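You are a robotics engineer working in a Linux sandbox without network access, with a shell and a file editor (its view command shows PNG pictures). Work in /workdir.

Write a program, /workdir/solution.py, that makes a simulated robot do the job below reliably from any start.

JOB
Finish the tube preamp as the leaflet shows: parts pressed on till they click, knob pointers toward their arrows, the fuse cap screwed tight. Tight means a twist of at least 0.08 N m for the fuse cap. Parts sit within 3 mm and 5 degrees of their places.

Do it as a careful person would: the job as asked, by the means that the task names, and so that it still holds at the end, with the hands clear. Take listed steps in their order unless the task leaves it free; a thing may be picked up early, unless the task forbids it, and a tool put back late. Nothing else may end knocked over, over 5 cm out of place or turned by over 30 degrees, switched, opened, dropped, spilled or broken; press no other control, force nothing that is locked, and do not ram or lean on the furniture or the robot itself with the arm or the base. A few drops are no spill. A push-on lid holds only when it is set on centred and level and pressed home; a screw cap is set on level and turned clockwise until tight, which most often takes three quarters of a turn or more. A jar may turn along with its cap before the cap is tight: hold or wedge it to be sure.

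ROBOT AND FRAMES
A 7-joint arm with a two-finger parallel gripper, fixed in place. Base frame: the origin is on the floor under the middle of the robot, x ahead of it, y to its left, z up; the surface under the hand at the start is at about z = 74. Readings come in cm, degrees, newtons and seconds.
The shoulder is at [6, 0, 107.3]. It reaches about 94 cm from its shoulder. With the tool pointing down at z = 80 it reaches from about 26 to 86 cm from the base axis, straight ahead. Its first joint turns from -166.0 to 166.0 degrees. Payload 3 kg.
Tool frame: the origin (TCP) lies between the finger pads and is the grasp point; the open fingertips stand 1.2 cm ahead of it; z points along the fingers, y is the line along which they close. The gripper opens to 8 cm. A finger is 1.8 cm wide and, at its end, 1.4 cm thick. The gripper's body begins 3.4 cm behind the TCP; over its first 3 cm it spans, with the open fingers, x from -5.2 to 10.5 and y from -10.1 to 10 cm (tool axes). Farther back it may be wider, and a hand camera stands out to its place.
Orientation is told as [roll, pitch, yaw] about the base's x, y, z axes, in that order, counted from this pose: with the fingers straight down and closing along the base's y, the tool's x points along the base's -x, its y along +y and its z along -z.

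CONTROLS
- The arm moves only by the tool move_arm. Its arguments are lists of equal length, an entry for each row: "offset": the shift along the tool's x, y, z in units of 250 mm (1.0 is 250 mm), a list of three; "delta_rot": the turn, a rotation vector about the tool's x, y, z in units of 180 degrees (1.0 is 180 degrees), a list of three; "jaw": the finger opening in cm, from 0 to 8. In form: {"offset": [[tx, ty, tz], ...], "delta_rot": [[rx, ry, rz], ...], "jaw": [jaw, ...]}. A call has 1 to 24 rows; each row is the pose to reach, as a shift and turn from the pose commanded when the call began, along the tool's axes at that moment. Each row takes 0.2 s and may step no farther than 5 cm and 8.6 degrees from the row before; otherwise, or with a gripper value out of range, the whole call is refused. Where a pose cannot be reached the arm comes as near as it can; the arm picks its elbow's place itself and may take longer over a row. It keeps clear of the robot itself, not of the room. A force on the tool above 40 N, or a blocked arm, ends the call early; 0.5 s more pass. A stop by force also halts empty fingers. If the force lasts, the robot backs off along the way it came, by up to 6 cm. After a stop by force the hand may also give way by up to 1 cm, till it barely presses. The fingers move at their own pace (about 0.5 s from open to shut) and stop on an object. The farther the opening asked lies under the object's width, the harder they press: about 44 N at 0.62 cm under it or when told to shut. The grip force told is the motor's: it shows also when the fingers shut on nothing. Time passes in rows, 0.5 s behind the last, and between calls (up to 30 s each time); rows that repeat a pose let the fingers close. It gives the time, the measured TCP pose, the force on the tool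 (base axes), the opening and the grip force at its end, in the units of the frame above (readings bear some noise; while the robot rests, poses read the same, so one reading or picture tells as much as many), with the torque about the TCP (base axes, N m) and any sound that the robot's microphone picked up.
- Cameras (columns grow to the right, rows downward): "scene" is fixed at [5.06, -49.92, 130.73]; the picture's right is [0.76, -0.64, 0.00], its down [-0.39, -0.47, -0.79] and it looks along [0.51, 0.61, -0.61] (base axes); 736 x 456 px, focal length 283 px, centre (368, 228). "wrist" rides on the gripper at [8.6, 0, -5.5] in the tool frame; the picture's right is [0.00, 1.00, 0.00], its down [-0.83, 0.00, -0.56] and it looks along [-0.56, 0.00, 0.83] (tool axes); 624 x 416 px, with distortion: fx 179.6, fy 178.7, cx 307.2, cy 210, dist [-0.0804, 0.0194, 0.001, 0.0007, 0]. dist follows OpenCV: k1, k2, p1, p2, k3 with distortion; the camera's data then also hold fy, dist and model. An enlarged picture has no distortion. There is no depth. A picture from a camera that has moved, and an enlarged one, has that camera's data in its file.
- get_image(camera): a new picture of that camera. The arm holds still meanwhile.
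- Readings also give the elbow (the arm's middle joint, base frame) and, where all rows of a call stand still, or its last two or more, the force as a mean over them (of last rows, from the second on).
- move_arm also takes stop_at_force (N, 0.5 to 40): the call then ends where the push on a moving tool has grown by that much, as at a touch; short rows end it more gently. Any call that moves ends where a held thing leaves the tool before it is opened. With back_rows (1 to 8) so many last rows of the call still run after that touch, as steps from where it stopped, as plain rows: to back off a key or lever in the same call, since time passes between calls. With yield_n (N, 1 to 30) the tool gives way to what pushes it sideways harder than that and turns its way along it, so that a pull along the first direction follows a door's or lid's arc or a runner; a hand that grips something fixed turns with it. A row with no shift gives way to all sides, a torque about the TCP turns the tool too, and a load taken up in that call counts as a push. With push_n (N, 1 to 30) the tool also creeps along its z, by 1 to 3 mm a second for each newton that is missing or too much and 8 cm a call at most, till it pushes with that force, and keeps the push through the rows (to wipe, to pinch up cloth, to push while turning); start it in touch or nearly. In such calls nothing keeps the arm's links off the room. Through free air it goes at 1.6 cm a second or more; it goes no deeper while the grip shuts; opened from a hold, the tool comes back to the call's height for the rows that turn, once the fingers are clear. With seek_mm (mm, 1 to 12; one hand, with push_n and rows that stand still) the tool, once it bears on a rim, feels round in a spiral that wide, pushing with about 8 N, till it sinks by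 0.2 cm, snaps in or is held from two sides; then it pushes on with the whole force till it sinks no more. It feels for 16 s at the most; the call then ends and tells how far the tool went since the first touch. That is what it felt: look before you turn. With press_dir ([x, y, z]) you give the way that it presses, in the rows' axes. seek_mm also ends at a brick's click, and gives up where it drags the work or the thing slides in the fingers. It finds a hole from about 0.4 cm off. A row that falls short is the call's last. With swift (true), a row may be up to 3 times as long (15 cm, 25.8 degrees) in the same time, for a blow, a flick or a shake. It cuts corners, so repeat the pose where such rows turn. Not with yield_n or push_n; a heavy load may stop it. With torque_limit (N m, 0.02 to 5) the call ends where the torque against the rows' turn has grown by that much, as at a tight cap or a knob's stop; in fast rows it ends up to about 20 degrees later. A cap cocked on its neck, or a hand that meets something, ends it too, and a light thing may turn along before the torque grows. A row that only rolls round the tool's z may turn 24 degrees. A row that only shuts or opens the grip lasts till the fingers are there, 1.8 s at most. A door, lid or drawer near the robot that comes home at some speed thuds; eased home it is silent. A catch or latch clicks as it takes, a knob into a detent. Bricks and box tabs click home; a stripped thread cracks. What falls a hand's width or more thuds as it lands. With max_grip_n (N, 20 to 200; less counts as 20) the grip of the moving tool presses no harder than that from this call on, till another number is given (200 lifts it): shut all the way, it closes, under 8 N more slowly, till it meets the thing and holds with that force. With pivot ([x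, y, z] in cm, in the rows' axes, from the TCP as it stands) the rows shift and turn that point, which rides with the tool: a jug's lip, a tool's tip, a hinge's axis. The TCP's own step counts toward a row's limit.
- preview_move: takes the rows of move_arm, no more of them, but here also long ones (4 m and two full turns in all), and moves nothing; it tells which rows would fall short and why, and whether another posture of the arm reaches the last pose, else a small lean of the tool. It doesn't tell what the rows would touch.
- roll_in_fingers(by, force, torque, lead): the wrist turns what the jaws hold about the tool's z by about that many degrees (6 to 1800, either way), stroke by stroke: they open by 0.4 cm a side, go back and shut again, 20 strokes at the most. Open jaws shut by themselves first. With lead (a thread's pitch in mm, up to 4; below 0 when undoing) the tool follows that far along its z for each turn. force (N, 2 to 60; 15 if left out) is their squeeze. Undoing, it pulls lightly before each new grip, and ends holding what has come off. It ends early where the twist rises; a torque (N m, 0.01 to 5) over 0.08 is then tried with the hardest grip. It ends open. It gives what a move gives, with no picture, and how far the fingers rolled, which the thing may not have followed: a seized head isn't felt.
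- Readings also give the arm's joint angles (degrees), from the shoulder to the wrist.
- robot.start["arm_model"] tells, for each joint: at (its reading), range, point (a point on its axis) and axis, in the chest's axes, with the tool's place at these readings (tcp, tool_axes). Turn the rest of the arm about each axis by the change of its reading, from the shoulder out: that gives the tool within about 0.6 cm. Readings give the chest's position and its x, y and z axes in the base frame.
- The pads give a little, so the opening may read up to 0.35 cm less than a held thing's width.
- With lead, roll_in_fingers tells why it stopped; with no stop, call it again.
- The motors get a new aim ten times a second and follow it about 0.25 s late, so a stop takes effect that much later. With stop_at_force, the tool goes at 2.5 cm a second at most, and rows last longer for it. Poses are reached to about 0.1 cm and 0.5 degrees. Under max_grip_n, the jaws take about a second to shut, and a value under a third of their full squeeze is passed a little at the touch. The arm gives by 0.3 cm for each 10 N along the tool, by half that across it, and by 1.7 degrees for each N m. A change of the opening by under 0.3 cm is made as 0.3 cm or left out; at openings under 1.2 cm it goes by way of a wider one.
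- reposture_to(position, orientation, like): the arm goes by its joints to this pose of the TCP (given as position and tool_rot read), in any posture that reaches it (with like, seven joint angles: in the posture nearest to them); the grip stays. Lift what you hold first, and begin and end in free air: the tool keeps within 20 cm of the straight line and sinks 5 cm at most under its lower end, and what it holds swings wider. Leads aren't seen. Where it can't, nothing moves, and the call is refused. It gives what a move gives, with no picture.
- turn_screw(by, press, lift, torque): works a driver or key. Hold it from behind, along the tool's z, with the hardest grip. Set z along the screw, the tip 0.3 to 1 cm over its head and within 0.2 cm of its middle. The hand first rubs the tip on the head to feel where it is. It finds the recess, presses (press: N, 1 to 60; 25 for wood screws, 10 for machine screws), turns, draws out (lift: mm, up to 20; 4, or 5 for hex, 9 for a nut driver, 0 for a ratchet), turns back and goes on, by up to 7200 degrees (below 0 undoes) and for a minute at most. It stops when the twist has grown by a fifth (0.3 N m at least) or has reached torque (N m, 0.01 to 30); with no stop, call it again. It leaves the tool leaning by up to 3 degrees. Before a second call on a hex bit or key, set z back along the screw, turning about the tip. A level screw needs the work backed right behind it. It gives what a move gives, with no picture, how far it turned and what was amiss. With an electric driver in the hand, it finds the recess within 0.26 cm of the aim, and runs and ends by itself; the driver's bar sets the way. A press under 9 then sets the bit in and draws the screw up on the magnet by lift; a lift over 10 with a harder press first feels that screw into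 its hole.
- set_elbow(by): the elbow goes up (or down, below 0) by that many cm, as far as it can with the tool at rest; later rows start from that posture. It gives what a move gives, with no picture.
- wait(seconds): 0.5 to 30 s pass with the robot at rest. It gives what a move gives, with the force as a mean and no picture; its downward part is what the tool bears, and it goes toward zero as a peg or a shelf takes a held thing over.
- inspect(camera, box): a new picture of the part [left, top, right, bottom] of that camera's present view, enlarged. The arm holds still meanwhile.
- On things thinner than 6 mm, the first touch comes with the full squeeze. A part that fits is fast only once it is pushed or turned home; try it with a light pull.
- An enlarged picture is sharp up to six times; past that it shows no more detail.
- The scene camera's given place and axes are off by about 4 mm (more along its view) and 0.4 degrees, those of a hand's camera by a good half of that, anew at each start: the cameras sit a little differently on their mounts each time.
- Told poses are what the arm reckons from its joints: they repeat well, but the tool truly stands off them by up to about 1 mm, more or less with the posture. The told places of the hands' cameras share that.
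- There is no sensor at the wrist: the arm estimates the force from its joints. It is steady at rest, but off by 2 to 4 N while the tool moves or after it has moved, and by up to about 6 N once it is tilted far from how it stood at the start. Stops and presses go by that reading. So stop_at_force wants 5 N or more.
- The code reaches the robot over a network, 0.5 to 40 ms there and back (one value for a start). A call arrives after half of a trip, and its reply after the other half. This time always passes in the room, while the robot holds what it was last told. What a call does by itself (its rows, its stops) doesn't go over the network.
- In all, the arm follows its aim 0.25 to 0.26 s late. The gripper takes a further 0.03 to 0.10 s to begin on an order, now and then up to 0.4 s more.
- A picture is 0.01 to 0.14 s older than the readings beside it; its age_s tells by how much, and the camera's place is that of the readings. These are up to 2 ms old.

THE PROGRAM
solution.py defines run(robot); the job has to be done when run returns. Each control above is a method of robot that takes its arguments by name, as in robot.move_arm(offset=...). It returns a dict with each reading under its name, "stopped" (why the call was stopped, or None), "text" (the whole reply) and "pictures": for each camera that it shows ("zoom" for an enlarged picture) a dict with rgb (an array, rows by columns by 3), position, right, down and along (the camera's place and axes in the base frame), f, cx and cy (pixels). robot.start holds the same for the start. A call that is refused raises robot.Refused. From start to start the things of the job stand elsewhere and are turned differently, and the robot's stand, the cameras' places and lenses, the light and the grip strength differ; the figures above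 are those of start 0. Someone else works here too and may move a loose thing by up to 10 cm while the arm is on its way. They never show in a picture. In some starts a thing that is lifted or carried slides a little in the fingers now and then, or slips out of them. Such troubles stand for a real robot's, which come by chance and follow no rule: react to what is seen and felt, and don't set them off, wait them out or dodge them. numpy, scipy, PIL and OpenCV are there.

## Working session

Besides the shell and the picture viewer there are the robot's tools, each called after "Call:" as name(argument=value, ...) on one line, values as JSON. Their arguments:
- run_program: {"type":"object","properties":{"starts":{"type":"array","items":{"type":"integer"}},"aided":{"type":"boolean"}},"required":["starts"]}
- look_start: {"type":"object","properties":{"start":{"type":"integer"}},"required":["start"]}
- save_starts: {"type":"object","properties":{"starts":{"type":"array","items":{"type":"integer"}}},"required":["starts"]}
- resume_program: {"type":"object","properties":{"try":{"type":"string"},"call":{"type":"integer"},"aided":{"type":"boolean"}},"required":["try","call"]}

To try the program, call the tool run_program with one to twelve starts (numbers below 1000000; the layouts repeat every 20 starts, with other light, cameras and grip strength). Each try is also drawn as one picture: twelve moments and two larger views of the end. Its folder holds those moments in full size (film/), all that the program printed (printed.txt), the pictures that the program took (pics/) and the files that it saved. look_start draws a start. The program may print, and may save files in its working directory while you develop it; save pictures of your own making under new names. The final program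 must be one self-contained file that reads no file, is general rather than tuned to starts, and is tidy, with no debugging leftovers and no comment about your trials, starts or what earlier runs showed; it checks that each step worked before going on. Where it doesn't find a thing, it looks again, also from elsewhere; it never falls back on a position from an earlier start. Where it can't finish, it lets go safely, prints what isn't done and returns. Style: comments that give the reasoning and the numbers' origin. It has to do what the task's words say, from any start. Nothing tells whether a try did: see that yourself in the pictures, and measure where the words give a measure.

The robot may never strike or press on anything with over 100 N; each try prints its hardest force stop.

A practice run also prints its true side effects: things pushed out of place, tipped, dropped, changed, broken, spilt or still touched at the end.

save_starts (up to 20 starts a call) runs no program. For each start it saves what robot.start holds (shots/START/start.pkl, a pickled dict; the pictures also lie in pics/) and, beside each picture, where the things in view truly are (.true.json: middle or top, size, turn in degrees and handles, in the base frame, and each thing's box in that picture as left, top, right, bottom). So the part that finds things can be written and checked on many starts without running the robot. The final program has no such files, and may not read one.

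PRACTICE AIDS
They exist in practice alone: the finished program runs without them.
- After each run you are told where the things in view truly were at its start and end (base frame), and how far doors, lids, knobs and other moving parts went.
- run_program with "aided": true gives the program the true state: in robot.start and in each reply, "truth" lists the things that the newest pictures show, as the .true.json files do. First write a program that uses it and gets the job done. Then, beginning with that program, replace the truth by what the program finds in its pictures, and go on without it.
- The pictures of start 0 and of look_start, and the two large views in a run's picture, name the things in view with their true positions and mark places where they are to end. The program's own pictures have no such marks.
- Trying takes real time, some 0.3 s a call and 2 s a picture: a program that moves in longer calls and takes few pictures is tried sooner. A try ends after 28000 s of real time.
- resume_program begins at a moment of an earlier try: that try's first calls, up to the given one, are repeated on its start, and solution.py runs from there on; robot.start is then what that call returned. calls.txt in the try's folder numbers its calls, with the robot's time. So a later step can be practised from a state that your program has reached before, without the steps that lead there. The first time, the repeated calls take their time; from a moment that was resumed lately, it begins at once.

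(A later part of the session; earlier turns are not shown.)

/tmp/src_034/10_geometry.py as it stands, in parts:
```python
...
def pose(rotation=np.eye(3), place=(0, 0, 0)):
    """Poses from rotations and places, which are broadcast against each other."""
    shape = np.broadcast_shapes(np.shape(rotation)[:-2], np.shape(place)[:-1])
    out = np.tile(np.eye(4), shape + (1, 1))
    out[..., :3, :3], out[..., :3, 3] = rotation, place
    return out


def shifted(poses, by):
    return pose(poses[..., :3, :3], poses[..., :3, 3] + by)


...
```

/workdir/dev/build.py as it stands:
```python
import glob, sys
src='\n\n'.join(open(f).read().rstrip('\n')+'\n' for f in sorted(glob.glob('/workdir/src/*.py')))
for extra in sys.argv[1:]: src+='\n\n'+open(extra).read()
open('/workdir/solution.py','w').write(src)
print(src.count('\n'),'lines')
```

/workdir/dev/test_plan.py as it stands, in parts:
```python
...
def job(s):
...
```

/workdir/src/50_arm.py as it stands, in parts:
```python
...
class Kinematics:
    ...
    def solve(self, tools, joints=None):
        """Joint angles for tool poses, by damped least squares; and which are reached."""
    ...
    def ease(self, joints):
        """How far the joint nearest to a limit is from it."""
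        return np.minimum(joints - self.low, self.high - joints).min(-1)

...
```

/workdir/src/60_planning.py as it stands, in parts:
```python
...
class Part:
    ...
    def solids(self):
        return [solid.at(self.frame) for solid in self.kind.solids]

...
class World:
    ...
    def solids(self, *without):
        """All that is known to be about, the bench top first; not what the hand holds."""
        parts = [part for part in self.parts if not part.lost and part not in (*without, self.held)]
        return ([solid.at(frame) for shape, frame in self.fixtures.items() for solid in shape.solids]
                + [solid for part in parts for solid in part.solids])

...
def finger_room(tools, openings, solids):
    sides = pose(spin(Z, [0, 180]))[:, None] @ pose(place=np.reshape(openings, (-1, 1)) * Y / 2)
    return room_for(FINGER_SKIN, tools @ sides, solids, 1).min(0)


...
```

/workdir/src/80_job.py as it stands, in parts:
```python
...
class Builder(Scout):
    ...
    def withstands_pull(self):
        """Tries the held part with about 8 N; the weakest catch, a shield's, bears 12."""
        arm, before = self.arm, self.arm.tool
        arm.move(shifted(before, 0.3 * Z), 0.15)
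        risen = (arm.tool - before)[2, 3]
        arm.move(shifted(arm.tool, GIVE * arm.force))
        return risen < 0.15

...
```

```bash
cd /workdir; for s in 42 47; do echo == $s; awk '/INSTALL \(-10, 0\)/{n++} n>=2' runs/035_start$s/trace.txt | grep -v "in hand\|refit.*True\|identify" | cut -c1-150; done
```

```text
== 42
[c380 p56 t555]  INSTALL (-10, 0)
   SPOIL 0.16
     . 393  {'push_n': 9} [65.43, 12.57, 84.49] foot 79.79 F [-1.44, 1.02, 2.99] w 2.62   
     . 394  {'push_n': 9} [65.44, 12.57, 84.49] foot 79.79 F [-2.25, 0.01, 8.85] w 2.62   
    CENTRE True [-0.11 -0.01  0.53]
     . 399  {'push_n': 9} [65.36, 12.58, 83.74] foot 79.04 F [-2.9, 0.81, 4.41] w 2.62   
     . 400  {'push_n': 9} [65.33, 12.57, 83.74] foot 79.04 F [-4.35, 0.91, 8.91] w 2.62   
     . 401  {'push_n': 16} [65.3, 12.56, 83.63] foot 78.93 F [-5.64, -0.24, 15.49] w 2.62  snap 
[c405 p59 t587] TAKE shield [56.5  39.83 77.26] lean 0 tilt 0 short 0.00 open 4.04 room 0.35
[c415 p60 t603]  INSTALL (-4, 0)
   SPOIL 0.36
     . 428  {'push_n': 9} [59.5, 14.71, 84.53] foot 79.76 F [-1.04, -0.97, 1.51] w 2.62  pop 
[c430 p62 t624] TROUBLE the shield did not go home
[c430 p62 t624]  SET DOWN upright [40.94 46.07 74.  ]
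     . 434  {'stop_at_force': 7} [41.15, 46.35, 78.75] foot 73.98 F [-0.5, 0.5, -0.8] w 2.62 stopped in row 9: the force on the tool changed by as muc
   POPS 1 [('small tube', (-4, 0)), ('shield', (-4, 0)), ('shield', (2, 0)), ('fuse', (9.5, -4)), ('fuse cap', (9.5, -4)), ('gain knob', (-8.5, -5)), 
[c446 p64 t648]   examine shield [40.97 46.04 76.78] True true-est [ 0.01 -0.01 -0.08] tilt 0/0
[c446 p64 t648] TAKE small tube [59.5  14.38 81.81] lean 0 tilt 0 short 0.00 open 3.50 room 0.33
     . 455  {} [59.5, 14.42, 83.5] foot 79.41 F [0.1, 1.4, -0.6] w 2.0   
    PULL False
[c458 p65 t666]  INSTALL (-4, 0)
     . 467  {'push_n': 9} [59.54, 14.4, 83.23] foot 79.14 F [-1.48, 2.05, 4.42] w 2.0   
     . 468  {'push_n': 9} [59.56, 14.4, 83.23] foot 79.14 F [-1.2, 2.29, 9.23] w 2.0   
     . 469  {'push_n': 16} [59.54, 14.43, 83.1] foot 79.01 F [-3.82, 0.2, 15.68] w 2.0  snap 
[c473 p67 t683] TAKE shield [41.09 46.31 76.78] lean 0 tilt 0 short 0.00 open 4.04 room 0.35
[c482 p68 t698]  INSTALL (-4, 0)
   SPOIL 0.16
     . 493  {'push_n': 9} [59.46, 14.31, 83.76] foot 79.05 F [-0.71, 1.05, 1.91] w 2.62   
     . 494  {'push_n': 9} [59.48, 14.32, 83.76] foot 79.05 F [-0.2, 1.35, 9.02] w 2.62   
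     . 495  {'push_n': 16} [59.48, 14.31, 83.65] foot 78.94 F [-2.22, -0.26, 15.39] w 2.62  snap 
[c499 p70 t722] TAKE shield [63.49 39.82 77.25] lean 0 tilt 0 short 0.00 open 5.04 room 0.35
[c508 p71 t737]  INSTALL (2, 0)
   SPOIL 0.16
     . 519  {'push_n': 9} [53.91, 16.27, 84.47] foot 79.80 F [-0.86, 0.93, 2.15] w 2.62   
     . 520  {'push_n': 9} [53.92, 16.28, 84.47] foot 79.80 F [-1.97, 0.82, 8.72] w 2.62   
    CENTRE True [-0.14 -0.12  0.5 ]
     . 525  {'push_n': 9} [53.87, 16.18, 83.71] foot 79.04 F [-1.56, 0.64, 4.31] w 2.62   
     . 526  {'push_n': 9} [53.86, 16.2, 83.71] foot 79.04 F [-2.49, 0.12, 9.23] w 2.62   
     . 527  {'push_n': 16} [53.81, 16.17, 83.61] foot 78.94 F [-3.63, -0.67, 15.36] w 2.62  snap 
[c531 p74 t768] TAKE fuse [54.12 -9.85 76.1 ] lean 0 tilt 0 short 0.00 open 3.00 room 0.35
[c541 p75 t782]  INSTALL (9.5, -4)
     . 554  {'push_n': 9} [47.9, 22.34, 82.13] foot 78.78 F [-2.01, -0.15, 2.76] w 0.5   
     . 555  {'push_n': 9} [47.91, 22.34, 82.13] foot 78.78 F [-3.56, -1.46, 9.11] w 0.5   
[c561 p78 t805] TAKE fuse cap [ 61.6  -10.12  76.07] lean 0 tilt 0 short 0.00 open 4.62 room 0.35
[c571 p79 t820]  INSTALL (9.5, -4)
     . 585  {'push_n': 9} [47.85, 22.24, 82.2] foot 79.61 F [-0.85, -0.23, 2.36] w 2.17   
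     . 586  {'push_n': 9} [47.85, 22.24, 82.2] foot 79.61 F [-1.78, -2.82, 9.19] w 2.17   
     . 588 roll_in_fingers {'by': 700, 'force': 20, 'torque': 0.12, 'lead': 1.2} [47.85, 22.27, 81.95] foot 79.36 F [-1.32, 1.59, -0.1] w 3.52   (700.
     . 589 roll_in_fingers {'by': 700, 'force': 20, 'torque': 0.12, 'lead': 1.2} [47.89, 22.22, 81.83] foot 79.24 F [-0.41, 0.54, 0.22] w 3.52 the twi
[c592 p81 t917] TAKE gain knob [62.84 -3.58 75.5 ] lean 0 tilt 0 short 0.00 open 5.30 room 0.20
[c603 p82 t936]  INSTALL (-8.5, -5)
     . 616  {'push_n': 9} [65.32, 17.72, 81.46] foot 79.10 F [-3.07, -0.22, 4.47] w 1.98   
     . 617  {'push_n': 9} [65.32, 17.72, 81.46] foot 79.10 F [-4.92, -0.76, 8.72] w 1.98   
     . 618  {'push_n': 16} [65.28, 17.7, 81.37] foot 79.01 F [-8.04, -1.61, 15.82] w 1.98  snap 
   BUMP [-0.41 -0.43 -0.03] [-0.6  0.6 -0.6] 
   BUMP [-0.47 -0.5  -0.01] [ 0.   1.2 -0.3] 
   BUMP [-0.53 -0.47  0.01] [ 1.5  3.5 -0.8] 
     . 632  {} [53.1, 15.67, 83.62] foot 0.00 F [0.0, 1.7, 0.9] w 4.0  pop 
   BUMP [-0.69 -0.55 -0.01] [0.  1.7 0.9] pop
     . 633  {} [53.8, 16.2, 83.64] foot 0.00 F [-1.2, 0.6, -1.1] w 3.98  snap 
   POPS 1 [('small tube', (2, 0)), ('shield', (2, 0)), ('level knob', (-0.5, -5))]
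[c636 p85 t977] TAKE shield [53.79 16.22 81.71] lean 10 tilt 10 short 0.00 open 5.04 room 0.16
     . 644  {} [53.7, 16.14, 86.15] foot 81.41 F [-1.1, 0.6, -1.0] w 2.62  pop 
[c645 p86 t1004]  SET DOWN upright [40.94 46.07 74.  ]
     . 650  {'stop_at_force': 7} [40.97, 46.12, 78.75] foot 74.01 F [-0.8, 0.8, -0.6] w 2.62 stopped in row 8: the force on the tool changed by as muc
   POPS 1 [('small tube', (2, 0)), ('shield', (2, 0)), ('level knob', (-0.5, -5))]
[c653 p86 t1019] TAKE small tube [53.79 16.22 81.81] lean 0 tilt 0 short 0.00 open 4.50 room 0.35
     . 662  {} [53.76, 16.2, 82.91] foot 79.16 F [1.4, 1.1, -8.0] w 2.0   
     . 663  {} [53.79, 16.2, 83.02] foot 79.27 F [-1.6, 0.7, 2.6] w 2.0  pop 
    PULL True
   POPS 1 [('small tube', (2, 0)), ('shield', (2, 0)), ('level knob', (-0.5, -5))]
[c666 p87 t1037] TAKE small tube [53.79 16.22 81.81] lean 0 tilt 0 short 0.00 open 4.50 room 0.35
     . 674  {} [53.79, 16.24, 83.14] foot 79.40 F [-1.8, 0.8, -1.4] w 2.0   
    PULL False
[c677 p88 t1050]  INSTALL (2, 0)
     . 686  {'push_n': 9} [53.82, 16.24, 82.91] foot 79.17 F [-2.2, 0.62, 4.82] w 2.0   
     . 687  {'push_n': 9} [53.8, 16.24, 82.91] foot 79.17 F [-4.39, 0.11, 8.45] w 2.0   
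     . 688  {'push_n': 16} [53.75, 16.2, 82.8] foot 79.06 F [-7.76, -1.21, 15.17] w 2.0  snap 
[c692 p90 t1068] TAKE shield [41.   46.14 76.78] lean 0 tilt 0 short 0.00 open 5.04 room 0.35
[c701 p91 t1083]  INSTALL (2, 0)
   SPOIL 0.16
     . 714  {'push_n': 9} [53.76, 16.37, 84.61] foot 79.93 F [-0.69, -2.1, 0.99] w 2.62   
     . 715  {'push_n': 9} [53.78, 16.43, 84.49] foot 79.81 F [-3.22, -2.71, 7.67] w 2.62  pop 
    CENTRE True [-0.03 -0.18  0.54]
[c722 p94 t1109] TROUBLE the shield did not go home
[c722 p94 t1109]  SET DOWN upright [40.94 46.07 74.  ]
     . 726  {'stop_at_force': 7} [41.09, 46.23, 78.67] foot 73.99 F [-1.2, 1.1, 0.8] w 2.62 stopped in row 8: the force on the tool changed by as much
   POPS 1 [('small tube', (2, 0)), ('shield', (2, 0)), ('level knob', (-0.5, -5))]
[c738 p96 t1130]   examine shield [40.94 46.08 76.78] True true-est [ 0.03  0.05 -0.08] tilt 0/0
[c738 p96 t1130] TAKE small tube [53.79 16.22 81.81] lean 0 tilt 0 short 0.00 open 4.50 room 0.35
     . 747  {} [53.69, 16.3, 83.22] foot 79.53 F [-1.3, 1.1, -1.0] w 2.0   
    PULL False
[c750 p97 t1147]  INSTALL (2, 0)
     . 759  {'push_n': 9} [53.76, 16.29, 82.83] foot 79.14 F [-2.7, 0.36, 5.22] w 2.0   
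     . 760  {'push_n': 9} [53.76, 16.3, 82.84] foot 79.15 F [-4.29, -0.11, 8.69] w 2.0   
     . 761  {'push_n': 16} [53.72, 16.27, 82.73] foot 79.04 F [-4.73, -0.07, 15.04] w 2.0  snap 
[c765 p99 t1165] TAKE shield [41.07 46.25 76.78] lean 0 tilt 0 short 0.00 open 5.04 room 0.35
[c774 p100 t1180]  INSTALL (2, 0)
   SPOIL 0.16
     . 786  {'push_n': 9} [53.92, 16.13, 84.52] foot 79.85 F [-1.33, 0.42, 3.17] w 2.55   
     . 787  {'push_n': 9} [53.93, 16.13, 84.51] foot 79.84 F [-2.64, -0.57, 8.86] w 2.55   
    CENTRE True [-0.11 -0.06  0.52]
     . 794  {'push_n': 9} [53.89, 16.13, 83.72] foot 79.05 F [-1.41, -0.27, 5.31] w 2.55   
     . 795  {'push_n': 9} [53.88, 16.13, 83.72] foot 79.05 F [-1.63, -1.09, 9.26] w 2.55   
     . 796  {'push_n': 16} [53.89, 16.12, 83.71] foot 79.04 F [-3.01, -0.1, 15.51] w 2.55   
     . 797  {'push_n': 20} [53.83, 16.1, 83.63] foot 78.96 F [-5.25, -2.73, 19.46] w 2.55  snap 
[c801 p103 t1214] TAKE level knob [55.84 -3.31 75.49] lean 0 tilt 0 short 0.00 open 5.30 room 0.35
[c811 p104 t1229]  INSTALL (-0.5, -5)
     . 823  {'push_n': 9} [57.71, 20.2, 81.43] foot 79.06 F [-2.36, 0.09, 4.25] w 2.0   
     . 824  {'push_n': 9} [57.7, 20.22, 81.44] foot 79.07 F [-2.76, -1.09, 8.56] w 2.0   
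     . 825  {'push_n': 16} [57.7, 20.22, 81.42] foot 79.05 F [-5.04, -2.49, 15.63] w 2.0   
     . 826  {'push_n': 20} [57.67, 20.17, 81.32] foot 78.95 F [-5.92, -1.04, 19.35] w 2.0  snap 
[c833 p107 t1257] END cpu 73
== 47
[c346 p52 t501]  INSTALL (-10, 0)
   SPOIL 0.16
     . 359  {'push_n': 9} [56.38, 18.19, 84.49] foot 79.80 F [0.04, -0.7, 1.96] w 2.63   
     . 360  {'push_n': 9} [56.38, 18.19, 84.49] foot 79.80 F [-2.5, -1.16, 8.45] w 2.63   
    CENTRE True [-0.05 -0.12  0.42]
     . 368  {'push_n': 9} [56.32, 18.12, 83.73] foot 79.04 F [0.12, -0.9, 4.03] w 2.63   
     . 369  {'push_n': 9} [56.33, 18.12, 83.73] foot 79.04 F [-1.77, -1.47, 9.19] w 2.63   
     . 370  {'push_n': 16} [56.23, 18.1, 83.63] foot 78.94 F [-5.42, -2.29, 15.39] w 2.63  snap 
[c374 p55 t534] TAKE shield [63.4  39.83 77.22] lean 0 tilt 0 short 0.00 open 5.04 room 0.35
[c384 p56 t551]  INSTALL (-4, 0)
   SPOIL 0.36
     . 397  {'push_n': 9} [62.0, 17.92, 84.94] foot 80.27 F [2.49, -0.45, 1.15] w 2.63  pop 
[c399 p58 t573] TROUBLE the shield did not go home
[c399 p58 t573]  SET DOWN upright [40.93 46.02 74.  ]
     . 405  {'stop_at_force': 7} [41.24, 46.09, 78.62] foot 73.95 F [0.8, -0.3, 1.9] w 2.63 stopped in row 8: the force on the tool changed by as much
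   POPS 1 [('small tube', (-4, 0)), ('shield', (-4, 0)), ('shield', (2, 0)), ('fuse', (9.5, -4)), ('fuse cap', (9.5, -4)), ('gain knob', (-8.5, -5)), 
[c417 p60 t598]   examine shield [40.92 46.02 76.78] True true-est [ 0.09 -0.   -0.08] tilt 0/0
[c417 p60 t598] TAKE small tube [62.22 18.01 81.81] lean 0 tilt 0 short 0.00 open 3.50 room 0.33
     . 427  {} [62.27, 18.06, 83.49] foot 79.40 F [-0.1, -0.3, -0.9] w 2.02   
    PULL False
[c430 p61 t618]  INSTALL (-4, 0)
     . 439  {'push_n': 9} [62.27, 18.03, 83.24] foot 79.15 F [0.29, -0.28, 4.01] w 2.02   
     . 440  {'push_n': 9} [62.3, 18.03, 83.24] foot 79.15 F [-0.1, -0.36, 8.75] w 2.02   
     . 441  {'push_n': 16} [62.25, 18.06, 83.12] foot 79.03 F [-3.82, 0.0, 15.51] w 2.02  snap 
[c445 p63 t636] TAKE shield [41.21 46.1  76.78] lean 0 tilt 0 short 0.00 open 5.04 room 0.35
[c455 p64 t651]  INSTALL (-4, 0)
   SPOIL 0.16
     . 465  {'push_n': 9} [62.3, 17.94, 83.77] foot 79.06 F [0.7, -0.29, 0.63] w 2.56   
     . 466  {'push_n': 9} [62.33, 17.96, 83.75] foot 79.04 F [-1.03, -0.54, 8.19] w 2.56   
     . 467  {'push_n': 16} [62.36, 17.98, 83.74] foot 79.03 F [-3.36, -1.02, 15.68] w 2.56   
     . 468  {'push_n': 20} [62.26, 18.01, 83.65] foot 78.94 F [-4.7, 1.07, 19.24] w 2.56  snap 
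[c472 p66 t677] TAKE shield [70.39 39.83 77.21] lean 0 tilt 0 short 0.00 open 5.04 room 0.35
[c482 p67 t692]  INSTALL (2, 0)
   SPOIL 0.16
     . 496  {'push_n': 9} [68.47, 17.82, 84.51] foot 79.81 F [-0.3, -0.33, 2.3] w 2.63   
     . 497  {'push_n': 9} [68.49, 17.81, 84.5] foot 79.80 F [-3.09, -1.15, 8.32] w 2.63   
    CENTRE True [-0.16  0.07  0.48]
     . 505  {'push_n': 9} [68.37, 17.91, 83.72] foot 79.02 F [-1.43, -0.95, 4.35] w 2.63   
     . 506  {'push_n': 9} [68.38, 17.91, 83.72] foot 79.02 F [-3.52, -1.32, 9.01] w 2.63   
     . 507  {'push_n': 16} [68.32, 17.86, 83.62] foot 78.92 F [-6.21, -2.37, 15.7] w 2.63  snap 
[c511 p70 t728] TAKE fuse [ 54.41 -10.05  76.1 ] lean 0 tilt 0 short 0.00 open 3.00 room 0.35
[c520 p71 t740]  INSTALL (9.5, -4)
     . 530  {'push_n': 9} [75.64, 13.86, 82.08] foot 78.76 F [0.03, -0.73, 2.96] w 0.49   
     . 531  {'push_n': 9} [75.64, 13.86, 82.09] foot 78.77 F [-0.61, -0.4, 8.4] w 0.49   
[c537 p74 t760] TAKE fuse cap [ 61.89 -10.22  76.07] lean 0 tilt 0 short 0.00 open 4.62 room 0.35
[c546 p75 t773]  INSTALL (9.5, -4)
     . 559  {'push_n': 9} [75.64, 13.82, 82.19] foot 79.62 F [-0.4, -1.09, 3.46] w 2.18   
     . 560  {'push_n': 9} [75.64, 13.82, 82.19] foot 79.62 F [-2.55, -1.67, 8.87] w 2.18   
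     . 562 roll_in_fingers {'by': 700, 'force': 20, 'torque': 0.12, 'lead': 1.2} [75.67, 13.82, 81.95] foot 79.38 F [0.76, -1.02, -0.08] w 3.51   (700
     . 563 roll_in_fingers {'by': 700, 'force': 20, 'torque': 0.12, 'lead': 1.2} [75.7, 13.77, 81.8] foot 79.23 F [1.07, -0.69, -0.39] w 3.54 the twis
[c566 p77 t867] TAKE gain knob [62.99 -3.64 75.49] lean 0 tilt 0 short 0.00 open 5.30 room 0.35
[c575 p78 t879]  INSTALL (-8.5, -5)
     . 588  {'push_n': 9} [57.68, 13.14, 81.51] foot 79.10 F [-0.2, -0.54, 3.82] w 2.03   
     . 589  {'push_n': 9} [57.68, 13.14, 81.51] foot 79.10 F [-1.74, -0.65, 8.98] w 2.03   
     . 590  {'push_n': 16} [57.68, 13.13, 81.49] foot 79.08 F [-3.46, -0.7, 15.62] w 2.03   
     . 591  {'push_n': 20} [57.65, 13.12, 81.39] foot 78.98 F [-4.7, -2.61, 19.71] w 2.03  snap 
     . 602  {} [67.9, 17.42, 83.54] foot 0.00 F [0.4, 0.1, 0.6] w 4.03  pop 
   BUMP [-0.32 -0.5  -0.09] [0.4 0.1 0.6] pop
     . 603  {} [68.25, 17.93, 83.67] foot 0.00 F [0.6, -2.0, 0.8] w 4.03  snap 
   POPS 1 [('small tube', (2, 0)), ('shield', (2, 0)), ('level knob', (-0.5, -5))]
[c606 p81 t918] TAKE shield [68.22 17.92 81.7 ] lean 10 tilt 10 short 0.00 open 5.04 room 0.17
     . 613  {'max_grip_n': 45} [68.12, 17.83, 83.57] foot 0.00 F [0.2, -0.03, -0.08] w 2.56  pop 
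[c615 p82 t943]  SET DOWN upright [40.93 46.02 74.  ]
     . 621  {'stop_at_force': 7} [40.93, 45.96, 78.63] foot 73.99 F [0.0, 0.4, 0.3] w 2.56 stopped in row 7: the force on the tool changed by as much 
   POPS 1 [('small tube', (2, 0)), ('shield', (2, 0)), ('level knob', (-0.5, -5))]
[c624 p82 t959] TAKE small tube [68.22 17.92 81.81] lean 0 tilt 0 short 0.00 open 4.50 room 0.35
     . 634  {} [68.2, 17.79, 82.85] foot 79.16 F [3.4, 0.9, -6.1] w 2.02   
    PULL True
[c638 p83 t983] TAKE shield [40.95 45.95 76.78] lean 0 tilt 0 short 0.00 open 5.04 room 0.35
[c649 p84 t1002]  INSTALL (2, 0)
   SPOIL 0.16
     . 660  {'push_n': 9} [68.31, 17.73, 84.49] foot 79.82 F [0.07, -0.66, 2.82] w 2.56   
     . 661  {'push_n': 9} [68.32, 17.73, 84.49] foot 79.82 F [-2.23, -1.58, 8.58] w 2.56   
    CENTRE True [-0.08  0.1   0.53]
     . 668  {'push_n': 9} [68.26, 17.82, 83.71] foot 79.04 F [-1.02, -1.2, 4.97] w 2.56   
     . 669  {'push_n': 9} [68.27, 17.82, 83.71] foot 79.04 F [-2.79, -1.96, 8.89] w 2.56   
     . 670  {'push_n': 16} [68.19, 17.82, 83.61] foot 78.94 F [-5.32, -2.28, 15.29] w 2.56  snap 
[c674 p87 t1034] TAKE level knob [56.01 -3.52 75.5 ] lean 0 tilt 0 short 0.00 open 5.30 room 0.35
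[c684 p88 t1050]  INSTALL (-0.5, -5)
     . 695  {'push_n': 9} [65.58, 12.97, 81.64] foot 79.25 F [-0.21, -0.59, 2.41] w 2.02   
     . 696  {'push_n': 9} [65.59, 12.94, 81.5] foot 79.11 F [-2.19, -1.27, 7.85] w 2.02   
     . 697  {'push_n': 16} [65.6, 12.94, 81.48] foot 79.09 F [-5.15, -1.7, 15.61] w 2.02   
     . 698  {'push_n': 20} [65.54, 12.91, 81.42] foot 79.03 F [-7.64, -2.69, 19.9] w 2.02  snap 
[c705 p91 t1076] END cpu 65
```

```bash
cd /workdir; python3 - <<'E'
def sub(f, a, b):
    s=open(f).read(); assert s.count(a)==1, (f, a, s.count(a)); open(f,'w').write(s.replace(a,b))
sub('src/80_job.py','''with about 8 N; the weakest catch, a shield's, bears 12."""''','''with about 6 N; a tube's catch bears little more."""''')
sub('src/80_job.py','shifted(before, 0.3 * Z), 0.15)','shifted(before, 0.25 * Z), 0.15)')
sub('src/80_job.py','return risen < 0.15','return risen < 0.12')
E
cat > /tmp/c2.py <<'E'
exec(open('/workdir/dev/test_plan.py').read().split("if __name__")[0])
_d=desc
def desc(m):
    g=m.grip
    if m.socket and g.room<.05:
        w=W[0]; P=W[1]; S=w.solids(m.part); J,_=P.model.solve(np.array([g.taking,m.goal@g.pose]))
        print(m.part.kind.name,g.room,g.opening,g.pose[2,3],'ease',P.model.ease(J),J,'own',finger_room(g.taking[None],g.opening,m.part.solids))
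    return _d(m)
_s=setup; W=[]
def setup(s): r=_s(s); W[:]=r; return r
print(job(27)); print(job(22))
E
OMP_NUM_THREADS=1 python3 /tmp/c2.py
```

```text
small tube 7.223851146894351e-15 4.5 4.1 ease [ 0.   21.69] [[   1.51   17.84   28.11  155.48  -44.02   12.   -158.16]
 [  17.71   27.94    0.01  118.37   -0.     33.69  -71.66]] own [1.]
(27, ['layE', 'stand', 'lay', 'stand', '.', '.', '.', 'seat0(0.00)', '.', '.', '.', '.', '.', '.', '.', '.'], 13.592846870422363)
small tube 3.315866100213801e-15 3.5 3.7 ease [ 0.   17.79] [[ 79.85  18.85 -30.52 156.19  52.14  12.    79.15]
 [ 15.03  24.09   0.   126.12  -0.01  29.79 -57.19]] own [0.7]
(22, ['layE', 'stand', 'layE', 'stand', 'stand', '.', '.', '.', 'seat0(0.00)', '.', '.', '.', '.', '.', '.', '.', '.'], 14.03118348121643)
```

```bash
cd /workdir; cat dev/exp_scatter.py dev/exp_drop.py; python3 dev/build.py dev/trace.py dev/exp_scatter.py
```

```text
# ---- development only: topples parts on purpose and practises standing them up again
def _work(self):
    arm, world = self.arm, self.world
    dice = np.random.default_rng(int(abs(arm.robot.start['position'][0] * 100 + arm.optics['f'] * 1000)))
    self.survey()
    for kind, socket in _STEPS:
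        part = world.loose(kind)[0]
        try:
            if part.lost: self.find(part)
            if part.upright:
                move = self.planner.own_move(part, None, 0, world.solids(part))
                self.grasp(part, move.grip); self.rise()
                rests = self.planner.rests(part, True); at = rests[dice.integers(len(rests))][:3, 3]
                for _ in range(30):
                    R = spin(Z, dice.uniform(0, 360)) @ spin(Y, dice.uniform(40, 60)) @ DOWN
                    T = pose(R, at + Z * (kind.height + 3.5))
                    if self.planner.judge(T[None], kind.width, 6, world.solids(part))[0][0] > 0.2: break
                self.travel(T)
                part.frame = arm.tool @ world.in_hand; arm.set_jaw(7); arm.stay(5); world.held = None; self.rise(); part.lost = True
                say('   DROP', kind.name, at)
            for _ in range(7):
                if not world.installed(kind, socket): self.attempt(self.advance, kind, socket)
            say('RESULT', kind.name, world.installed(kind, socket) and 'DONE', part.upright, part.lost, true_of(kind, part.frame))
        except (GiveUp, Trouble) as e:
            say('RESULT', kind.name, 'gave up', e)
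            if world.held: self.let_go(7)
        if _T['t'] > 2000: break
_STEPS = STEPS[8:]
Builder.work = _work
# ---- development only: lets parts fall on purpose, to practise finding them again
_D = {'left': None, 'dice': None, 'p': 0.4, 'limit': 2600}
def _plan_drop(s, part, grip):
    if _D['dice'] is None: _D['dice'] = np.random.default_rng(int(abs(s.arm.robot.start['position'][0] * 100 + s.arm.optics['f'] * 1000)))
    _D['left'] = None; _D['next'] = int(_D['dice'].uniform(3, 62)) if _D['dice'].random() < _D['p'] * (0.4 if part.kind is SMALL_TUBE and not part.upright else 1) else None
    if _T['t'] > _D['limit']: raise GiveUp('time')
def _arm_drop(s, r, part, grip): _D['left'] = _D['next']
wrap_method(Builder, 'grasp', _plan_drop)
wrap_method(Builder, 'grasp', None, _arm_drop)
def _check_time(s, *a):
    if _T['t'] > _D['limit']: raise GiveUp('time')
wrap_method(Scout, 'scan', _check_time)
_getattr = Spy.__getattr__
def _dropping(s, name):
    call = _getattr(s, name)
    if name != 'move_arm': return call
    def g(**kw):
        b = _T['b']; n = len(kw['jaw'])
        if not b.world.held or 'push_n' in kw or kw['jaw'][0] > 0: _D['left'] = None
        if _D['left'] is None or n <= _D['left']:
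            if _D['left'] is not None: _D['left'] -= n
            return call(**kw)
        k = _D['left']; _D['left'] = None; w = min(b.arm.width + 1.2, 8)
        pad = lambda rows: (rows + rows[-1:] * 3)[:k + 3]
        r = call(offset=pad(kw['offset']), delta_rot=pad(kw['delta_rot']), jaw=[0.0] * k + [w] * 3)
        call(offset=[[0, 0, 0]] * 2, delta_rot=[[0, 0, 0]] * 2, jaw=[w] * 2)
        r = call(offset=[[0, 0, 0]] * 3, delta_rot=[[0, 0, 0]] * 3, jaw=[0.0] * 3)
        say('   DROP', b.world.held.kind.name, r['position'], 'w', r['gripper_width'])
        r['stopped'] = 'the held thing left the tool'
        return r
    return g
Spy.__getattr__ = _dropping
2253 lines
```

Call:
run_program(starts=[21,44,50,53], aided=true)

```text
start 21: the program ran to its end; ended at 804 s after 506 calls; force stops 0; side effects: none; picture: runs/036_start21/film.png
truly, at the start (base frame, cm): preamp chassis middle [38.4, 48.2, 78.9], turned -43.0 degrees; small tube middle [12.6, 56.1, 75.1], turned -153.0 degrees; small tube middle [14.3, 78.9, 75.1], turned -48.0 degrees; small tube middle [36.3, 81.6, 75.0], turned 44.0 degrees; tube shield middle [22.4, 64.6, 77.2], turned -45.0 degrees; tube shield middle [27.4, 69.5, 77.2], turned -45.0 degrees; tube shield middle [32.3, 74.5, 77.2], turned -45.0 degrees; large tube middle [68.5, 39.7, 78.9], turned -45.0 degrees; plug-in transformer middle [63.8, 44.3, 77.9], turned -45.0 degrees; gain knob middle [58.5, 39.0, 75.5], turned -45.0 degrees; level knob middle [53.6, 34.1, 75.5], turned -45.0 degrees; fuse cap middle [62.5, 33.7, 76.1], turned -45.0 degrees; tube tray middle [25.4, 72.1, 74.9], turned -45.0 degrees
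truly, at the end (base frame, cm): preamp chassis middle [38.4, 48.1, 78.9], turned -43.0 degrees; small tube middle [12.6, 56.1, 75.1], turned -153.0 degrees; small tube middle [14.3, 78.9, 75.1], turned -48.0 degrees; small tube middle [36.3, 81.6, 75.0], turned 44.0 degrees; tube shield middle [22.4, 64.6, 77.2], turned -45.0 degrees; tube shield middle [27.4, 69.5, 77.2], turned -45.0 degrees; tube shield middle [32.3, 74.5, 77.2], turned -45.0 degrees; large tube middle [68.5, 39.7, 78.9], turned -45.0 degrees; plug-in transformer middle [63.8, 44.3, 77.9], turned -45.0 degrees; gain knob middle [28.7, 50.2, 80.0], turned -43.0 degrees; level knob middle [34.6, 44.8, 80.0], turned -43.0 degrees; fuse cap middle [42.6, 38.8, 80.9], turned 22.0 degrees; fittings tray middle [60.8, 36.8, 74.9], turned -45.0 degrees; tube tray middle [25.4, 72.1, 74.9], turned -45.0 degrees; preamp leaflet middle [62.4, 75.3, 87.3], turned -49.0 degrees
Not installed: transformer, large tube, small tube, small tube, small tube, shield, shield, shield

start 44: the program ran to its end; ended at 810 s after 501 calls; force stops 0; side effects: none; picture: runs/036_start44/film.png
truly, at the start (base frame, cm): preamp chassis middle [55.0, 43.3, 78.9], turned 58.0 degrees; small tube middle [44.7, 47.1, 75.1], turned -22.0 degrees; small tube middle [40.3, 76.7, 75.0], turned 51.0 degrees; small tube middle [49.7, 61.8, 75.1], turned -50.0 degrees; tube shield middle [33.0, 54.0, 77.2], turned -45.0 degrees; tube shield middle [38.0, 58.9, 77.2], turned -45.0 degrees; tube shield middle [42.9, 63.9, 77.2], turned -45.0 degrees; large tube middle [78.7, 30.2, 78.9], turned -42.0 degrees; plug-in transformer middle [73.8, 34.6, 77.9], turned -42.0 degrees; gain knob middle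 [68.8, 29.0, 75.5], turned -42.0 degrees; level knob middle [64.1, 23.8, 75.5], turned -42.0 degrees; fuse cap middle [73.0, 23.9, 76.1], turned -42.0 degrees
truly, at the end (base frame, cm): preamp chassis middle [55.0, 43.3, 78.9], turned 58.0 degrees; small tube middle [44.7, 47.1, 75.1], turned -22.0 degrees; small tube middle [40.3, 76.7, 75.0], turned 51.0 degrees; small tube middle [49.7, 61.8, 75.1], turned -50.0 degrees; tube shield middle [33.0, 54.0, 77.2], turned -45.0 degrees; tube shield middle [38.0, 58.9, 77.2], turned -45.0 degrees; tube shield middle [42.9, 63.9, 77.2], turned -45.0 degrees; large tube middle [78.7, 30.2, 78.9], turned -42.0 degrees; plug-in transformer middle [73.8, 34.6, 77.9], turned -42.0 degrees; gain knob middle [54.7, 33.4, 80.0], turned 59.0 degrees; level knob middle [59.0, 40.2, 80.0], turned 58.0 degrees; fuse cap middle [63.4, 49.2, 80.9], turned -99.0 degrees; fittings tray middle [71.1, 26.9, 74.9], turned -42.0 degrees; preamp leaflet middle [74.6, 64.2, 87.3], turned -45.0 degrees; green plug middle [86.0, 39.4, 75.1], turned -45.0 degrees; green plug middle [88.8, 36.5, 75.1], turned -45.0 degrees
Not installed: transformer, large tube, small tube, small tube, small tube, shield, shield, shield

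start 50: the program ran to its end; ended at 786 s after 510 calls; force stops 0; side effects: none; picture: runs/036_start50/film.png
truly, at the start (base frame, cm): preamp chassis middle [61.6, 17.8, 78.9], turned 114.0 degrees; small tube middle [57.5, 49.0, 76.1], turned -59.0 degrees; small tube middle [79.5, 47.1, 75.5], turned 170.0 degrees; small tube middle [50.7, 42.1, 75.1], turned -41.0 degrees; tube shield middle [61.5, 39.8, 77.2], turned -90.0 degrees; tube shield middle [68.5, 39.8, 77.2], turned -90.0 degrees; tube shield middle [75.5, 39.8, 77.2], turned -90.0 degrees; large tube middle [76.5, -10.4, 78.9], turned -90.0 degrees; plug-in transformer middle [76.5, -3.8, 77.9], turned -90.0 degrees; gain knob middle [69.0, -3.8, 75.5], turned -90.0 degrees; level knob middle [62.0, -3.8, 75.5], turned -90.0 degrees; fuse cap middle [68.0, -10.4, 76.1], turned -90.0 degrees
truly, at the end (base frame, cm): preamp chassis middle [61.6, 17.8, 78.9], turned 114.0 degrees; fuse middle [61.3, 28.1, 80.4], turned 98.0 degrees; small tube middle [57.5, 49.0, 76.1], turned -59.0 degrees; small tube middle [79.5, 47.1, 75.5], turned 170.0 degrees; small tube middle [50.7, 42.1, 75.1], turned -41.0 degrees; tube shield middle [61.5, 39.8, 77.2], turned -90.0 degrees; tube shield middle [68.5, 39.8, 77.2], turned -90.0 degrees; tube shield middle [75.5, 39.8, 77.2], turned -90.0 degrees; large tube middle [76.5, -10.4, 78.9], turned -90.0 degrees; plug-in transformer middle [76.5, -3.8, 77.9], turned -90.0 degrees; gain knob middle [66.0, -11.5, 75.5], turned -84.0 degrees; level knob middle [66.4, 19.4, 80.0], turned 115.0 degrees; fuse cap middle [44.3, 21.6, 75.2], turned 113.0 degrees; preamp leaflet middle [96.7, 18.0, 87.3], turned -89.0 degrees; tube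 tray middle [69.0, 43.0, 74.9], turned -90.0 degrees; fittings tray middle [69.0, -7.0, 74.9], turned -90.0 degrees
Trying again: no grip can be had on the fuse.
Trying again: the hand did not get where it was sent.
Trying again: the hand did not get where it was sent.
Trying again: the hand did not get where it was sent.
Trying again: the hand did not get where it was sent.
Trying again: the hand did not get where it was sent.
Trying again: the hand did not get where it was sent.
Trying again: the hand did not get where it was sent.
Not installed: transformer, large tube, small tube, small tube, small tube, shield, shield, shield, fuse cap, gain knob

start 53: the program ran to its end; ended at 1785 s after 1212 calls; force stops 4, the hardest at 40 N; side effects: none; picture: runs/036_start53/film.png
truly, at the start (base frame, cm): preamp chassis middle [71.0, 2.8, 78.9], turned -102.0 degrees; small tube middle [75.1, 41.8, 75.1], turned 130.0 degrees; small tube middle [64.0, 19.7, 75.8], turned -114.0 degrees; small tube middle [76.9, 23.0, 75.5], turned 122.0 degrees; tube shield middle [61.5, 24.8, 77.2], turned -90.0 degrees; tube shield middle [68.5, 24.8, 77.2], turned -90.0 degrees; tube shield middle [75.4, 24.9, 77.2], turned -90.0 degrees; large tube middle [76.5, -25.4, 78.9], turned -90.0 degrees; plug-in transformer middle [76.5, -18.8, 77.9], turned -90.0 degrees; gain knob middle [69.0, -18.8, 75.5], turned -90.0 degrees; level knob middle [62.0, -18.8, 75.5], turned -90.0 degrees; fuse cap middle [68.0, -25.4, 76.1], turned -90.0 degrees
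truly, at the end (base frame, cm): preamp chassis middle [71.0, 2.8, 78.9], turned -102.0 degrees; fuse middle [65.1, -5.6, 80.4], turned -149.0 degrees; small tube middle [75.1, 41.8, 75.1], turned 130.0 degrees; small tube middle [64.0, 19.7, 75.8], turned -115.0 degrees; small tube middle [77.0, 23.1, 75.6], turned 122.0 degrees; tube shield middle [61.6, 24.8, 77.2], turned -90.0 degrees; tube shield middle [68.6, 24.8, 77.2], turned -90.0 degrees; tube shield middle [75.5, 25.0, 77.2], turned -90.0 degrees; large tube middle [76.5, -25.4, 78.9], turned -90.0 degrees; plug-in transformer middle [76.5, -18.8, 77.9], turned -90.0 degrees; gain knob middle [67.9, 12.1, 80.0], turned -102.0 degrees; level knob middle [66.2, 4.3, 80.0], turned -102.0 degrees; fuse cap middle [47.3, 25.0, 75.1], turned -10.0 degrees; tube tray middle [69.1, 28.0, 74.9], turned -90.0 degrees; preamp leaflet middle [97.6, 4.1, 87.3], turned -90.0 degrees; fittings tray middle [69.0, -22.0, 74.9], turned -90.0 degrees
Trying again: the fingers did not get hold of the fuse.
Trying again: the fuse cap was not as it had been seen.
Trying again: the fingers did not get hold of the fuse cap.
Trying again: no grip can be had on the fuse cap.
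Trying again: no grip can be had on the fuse cap.
Trying again: no grip can be had on the fuse cap.
Trying again: no grip can be had on the fuse cap.
Trying again: no grip can be had on the fuse cap.
Trying again: the fingers did not get hold of the gain knob.
Trying again: the fingers did not get hold of the gain knob.
Not installed: transformer, large tube, small tube, small tube, small tube, shield, shield, shield, fuse cap
```

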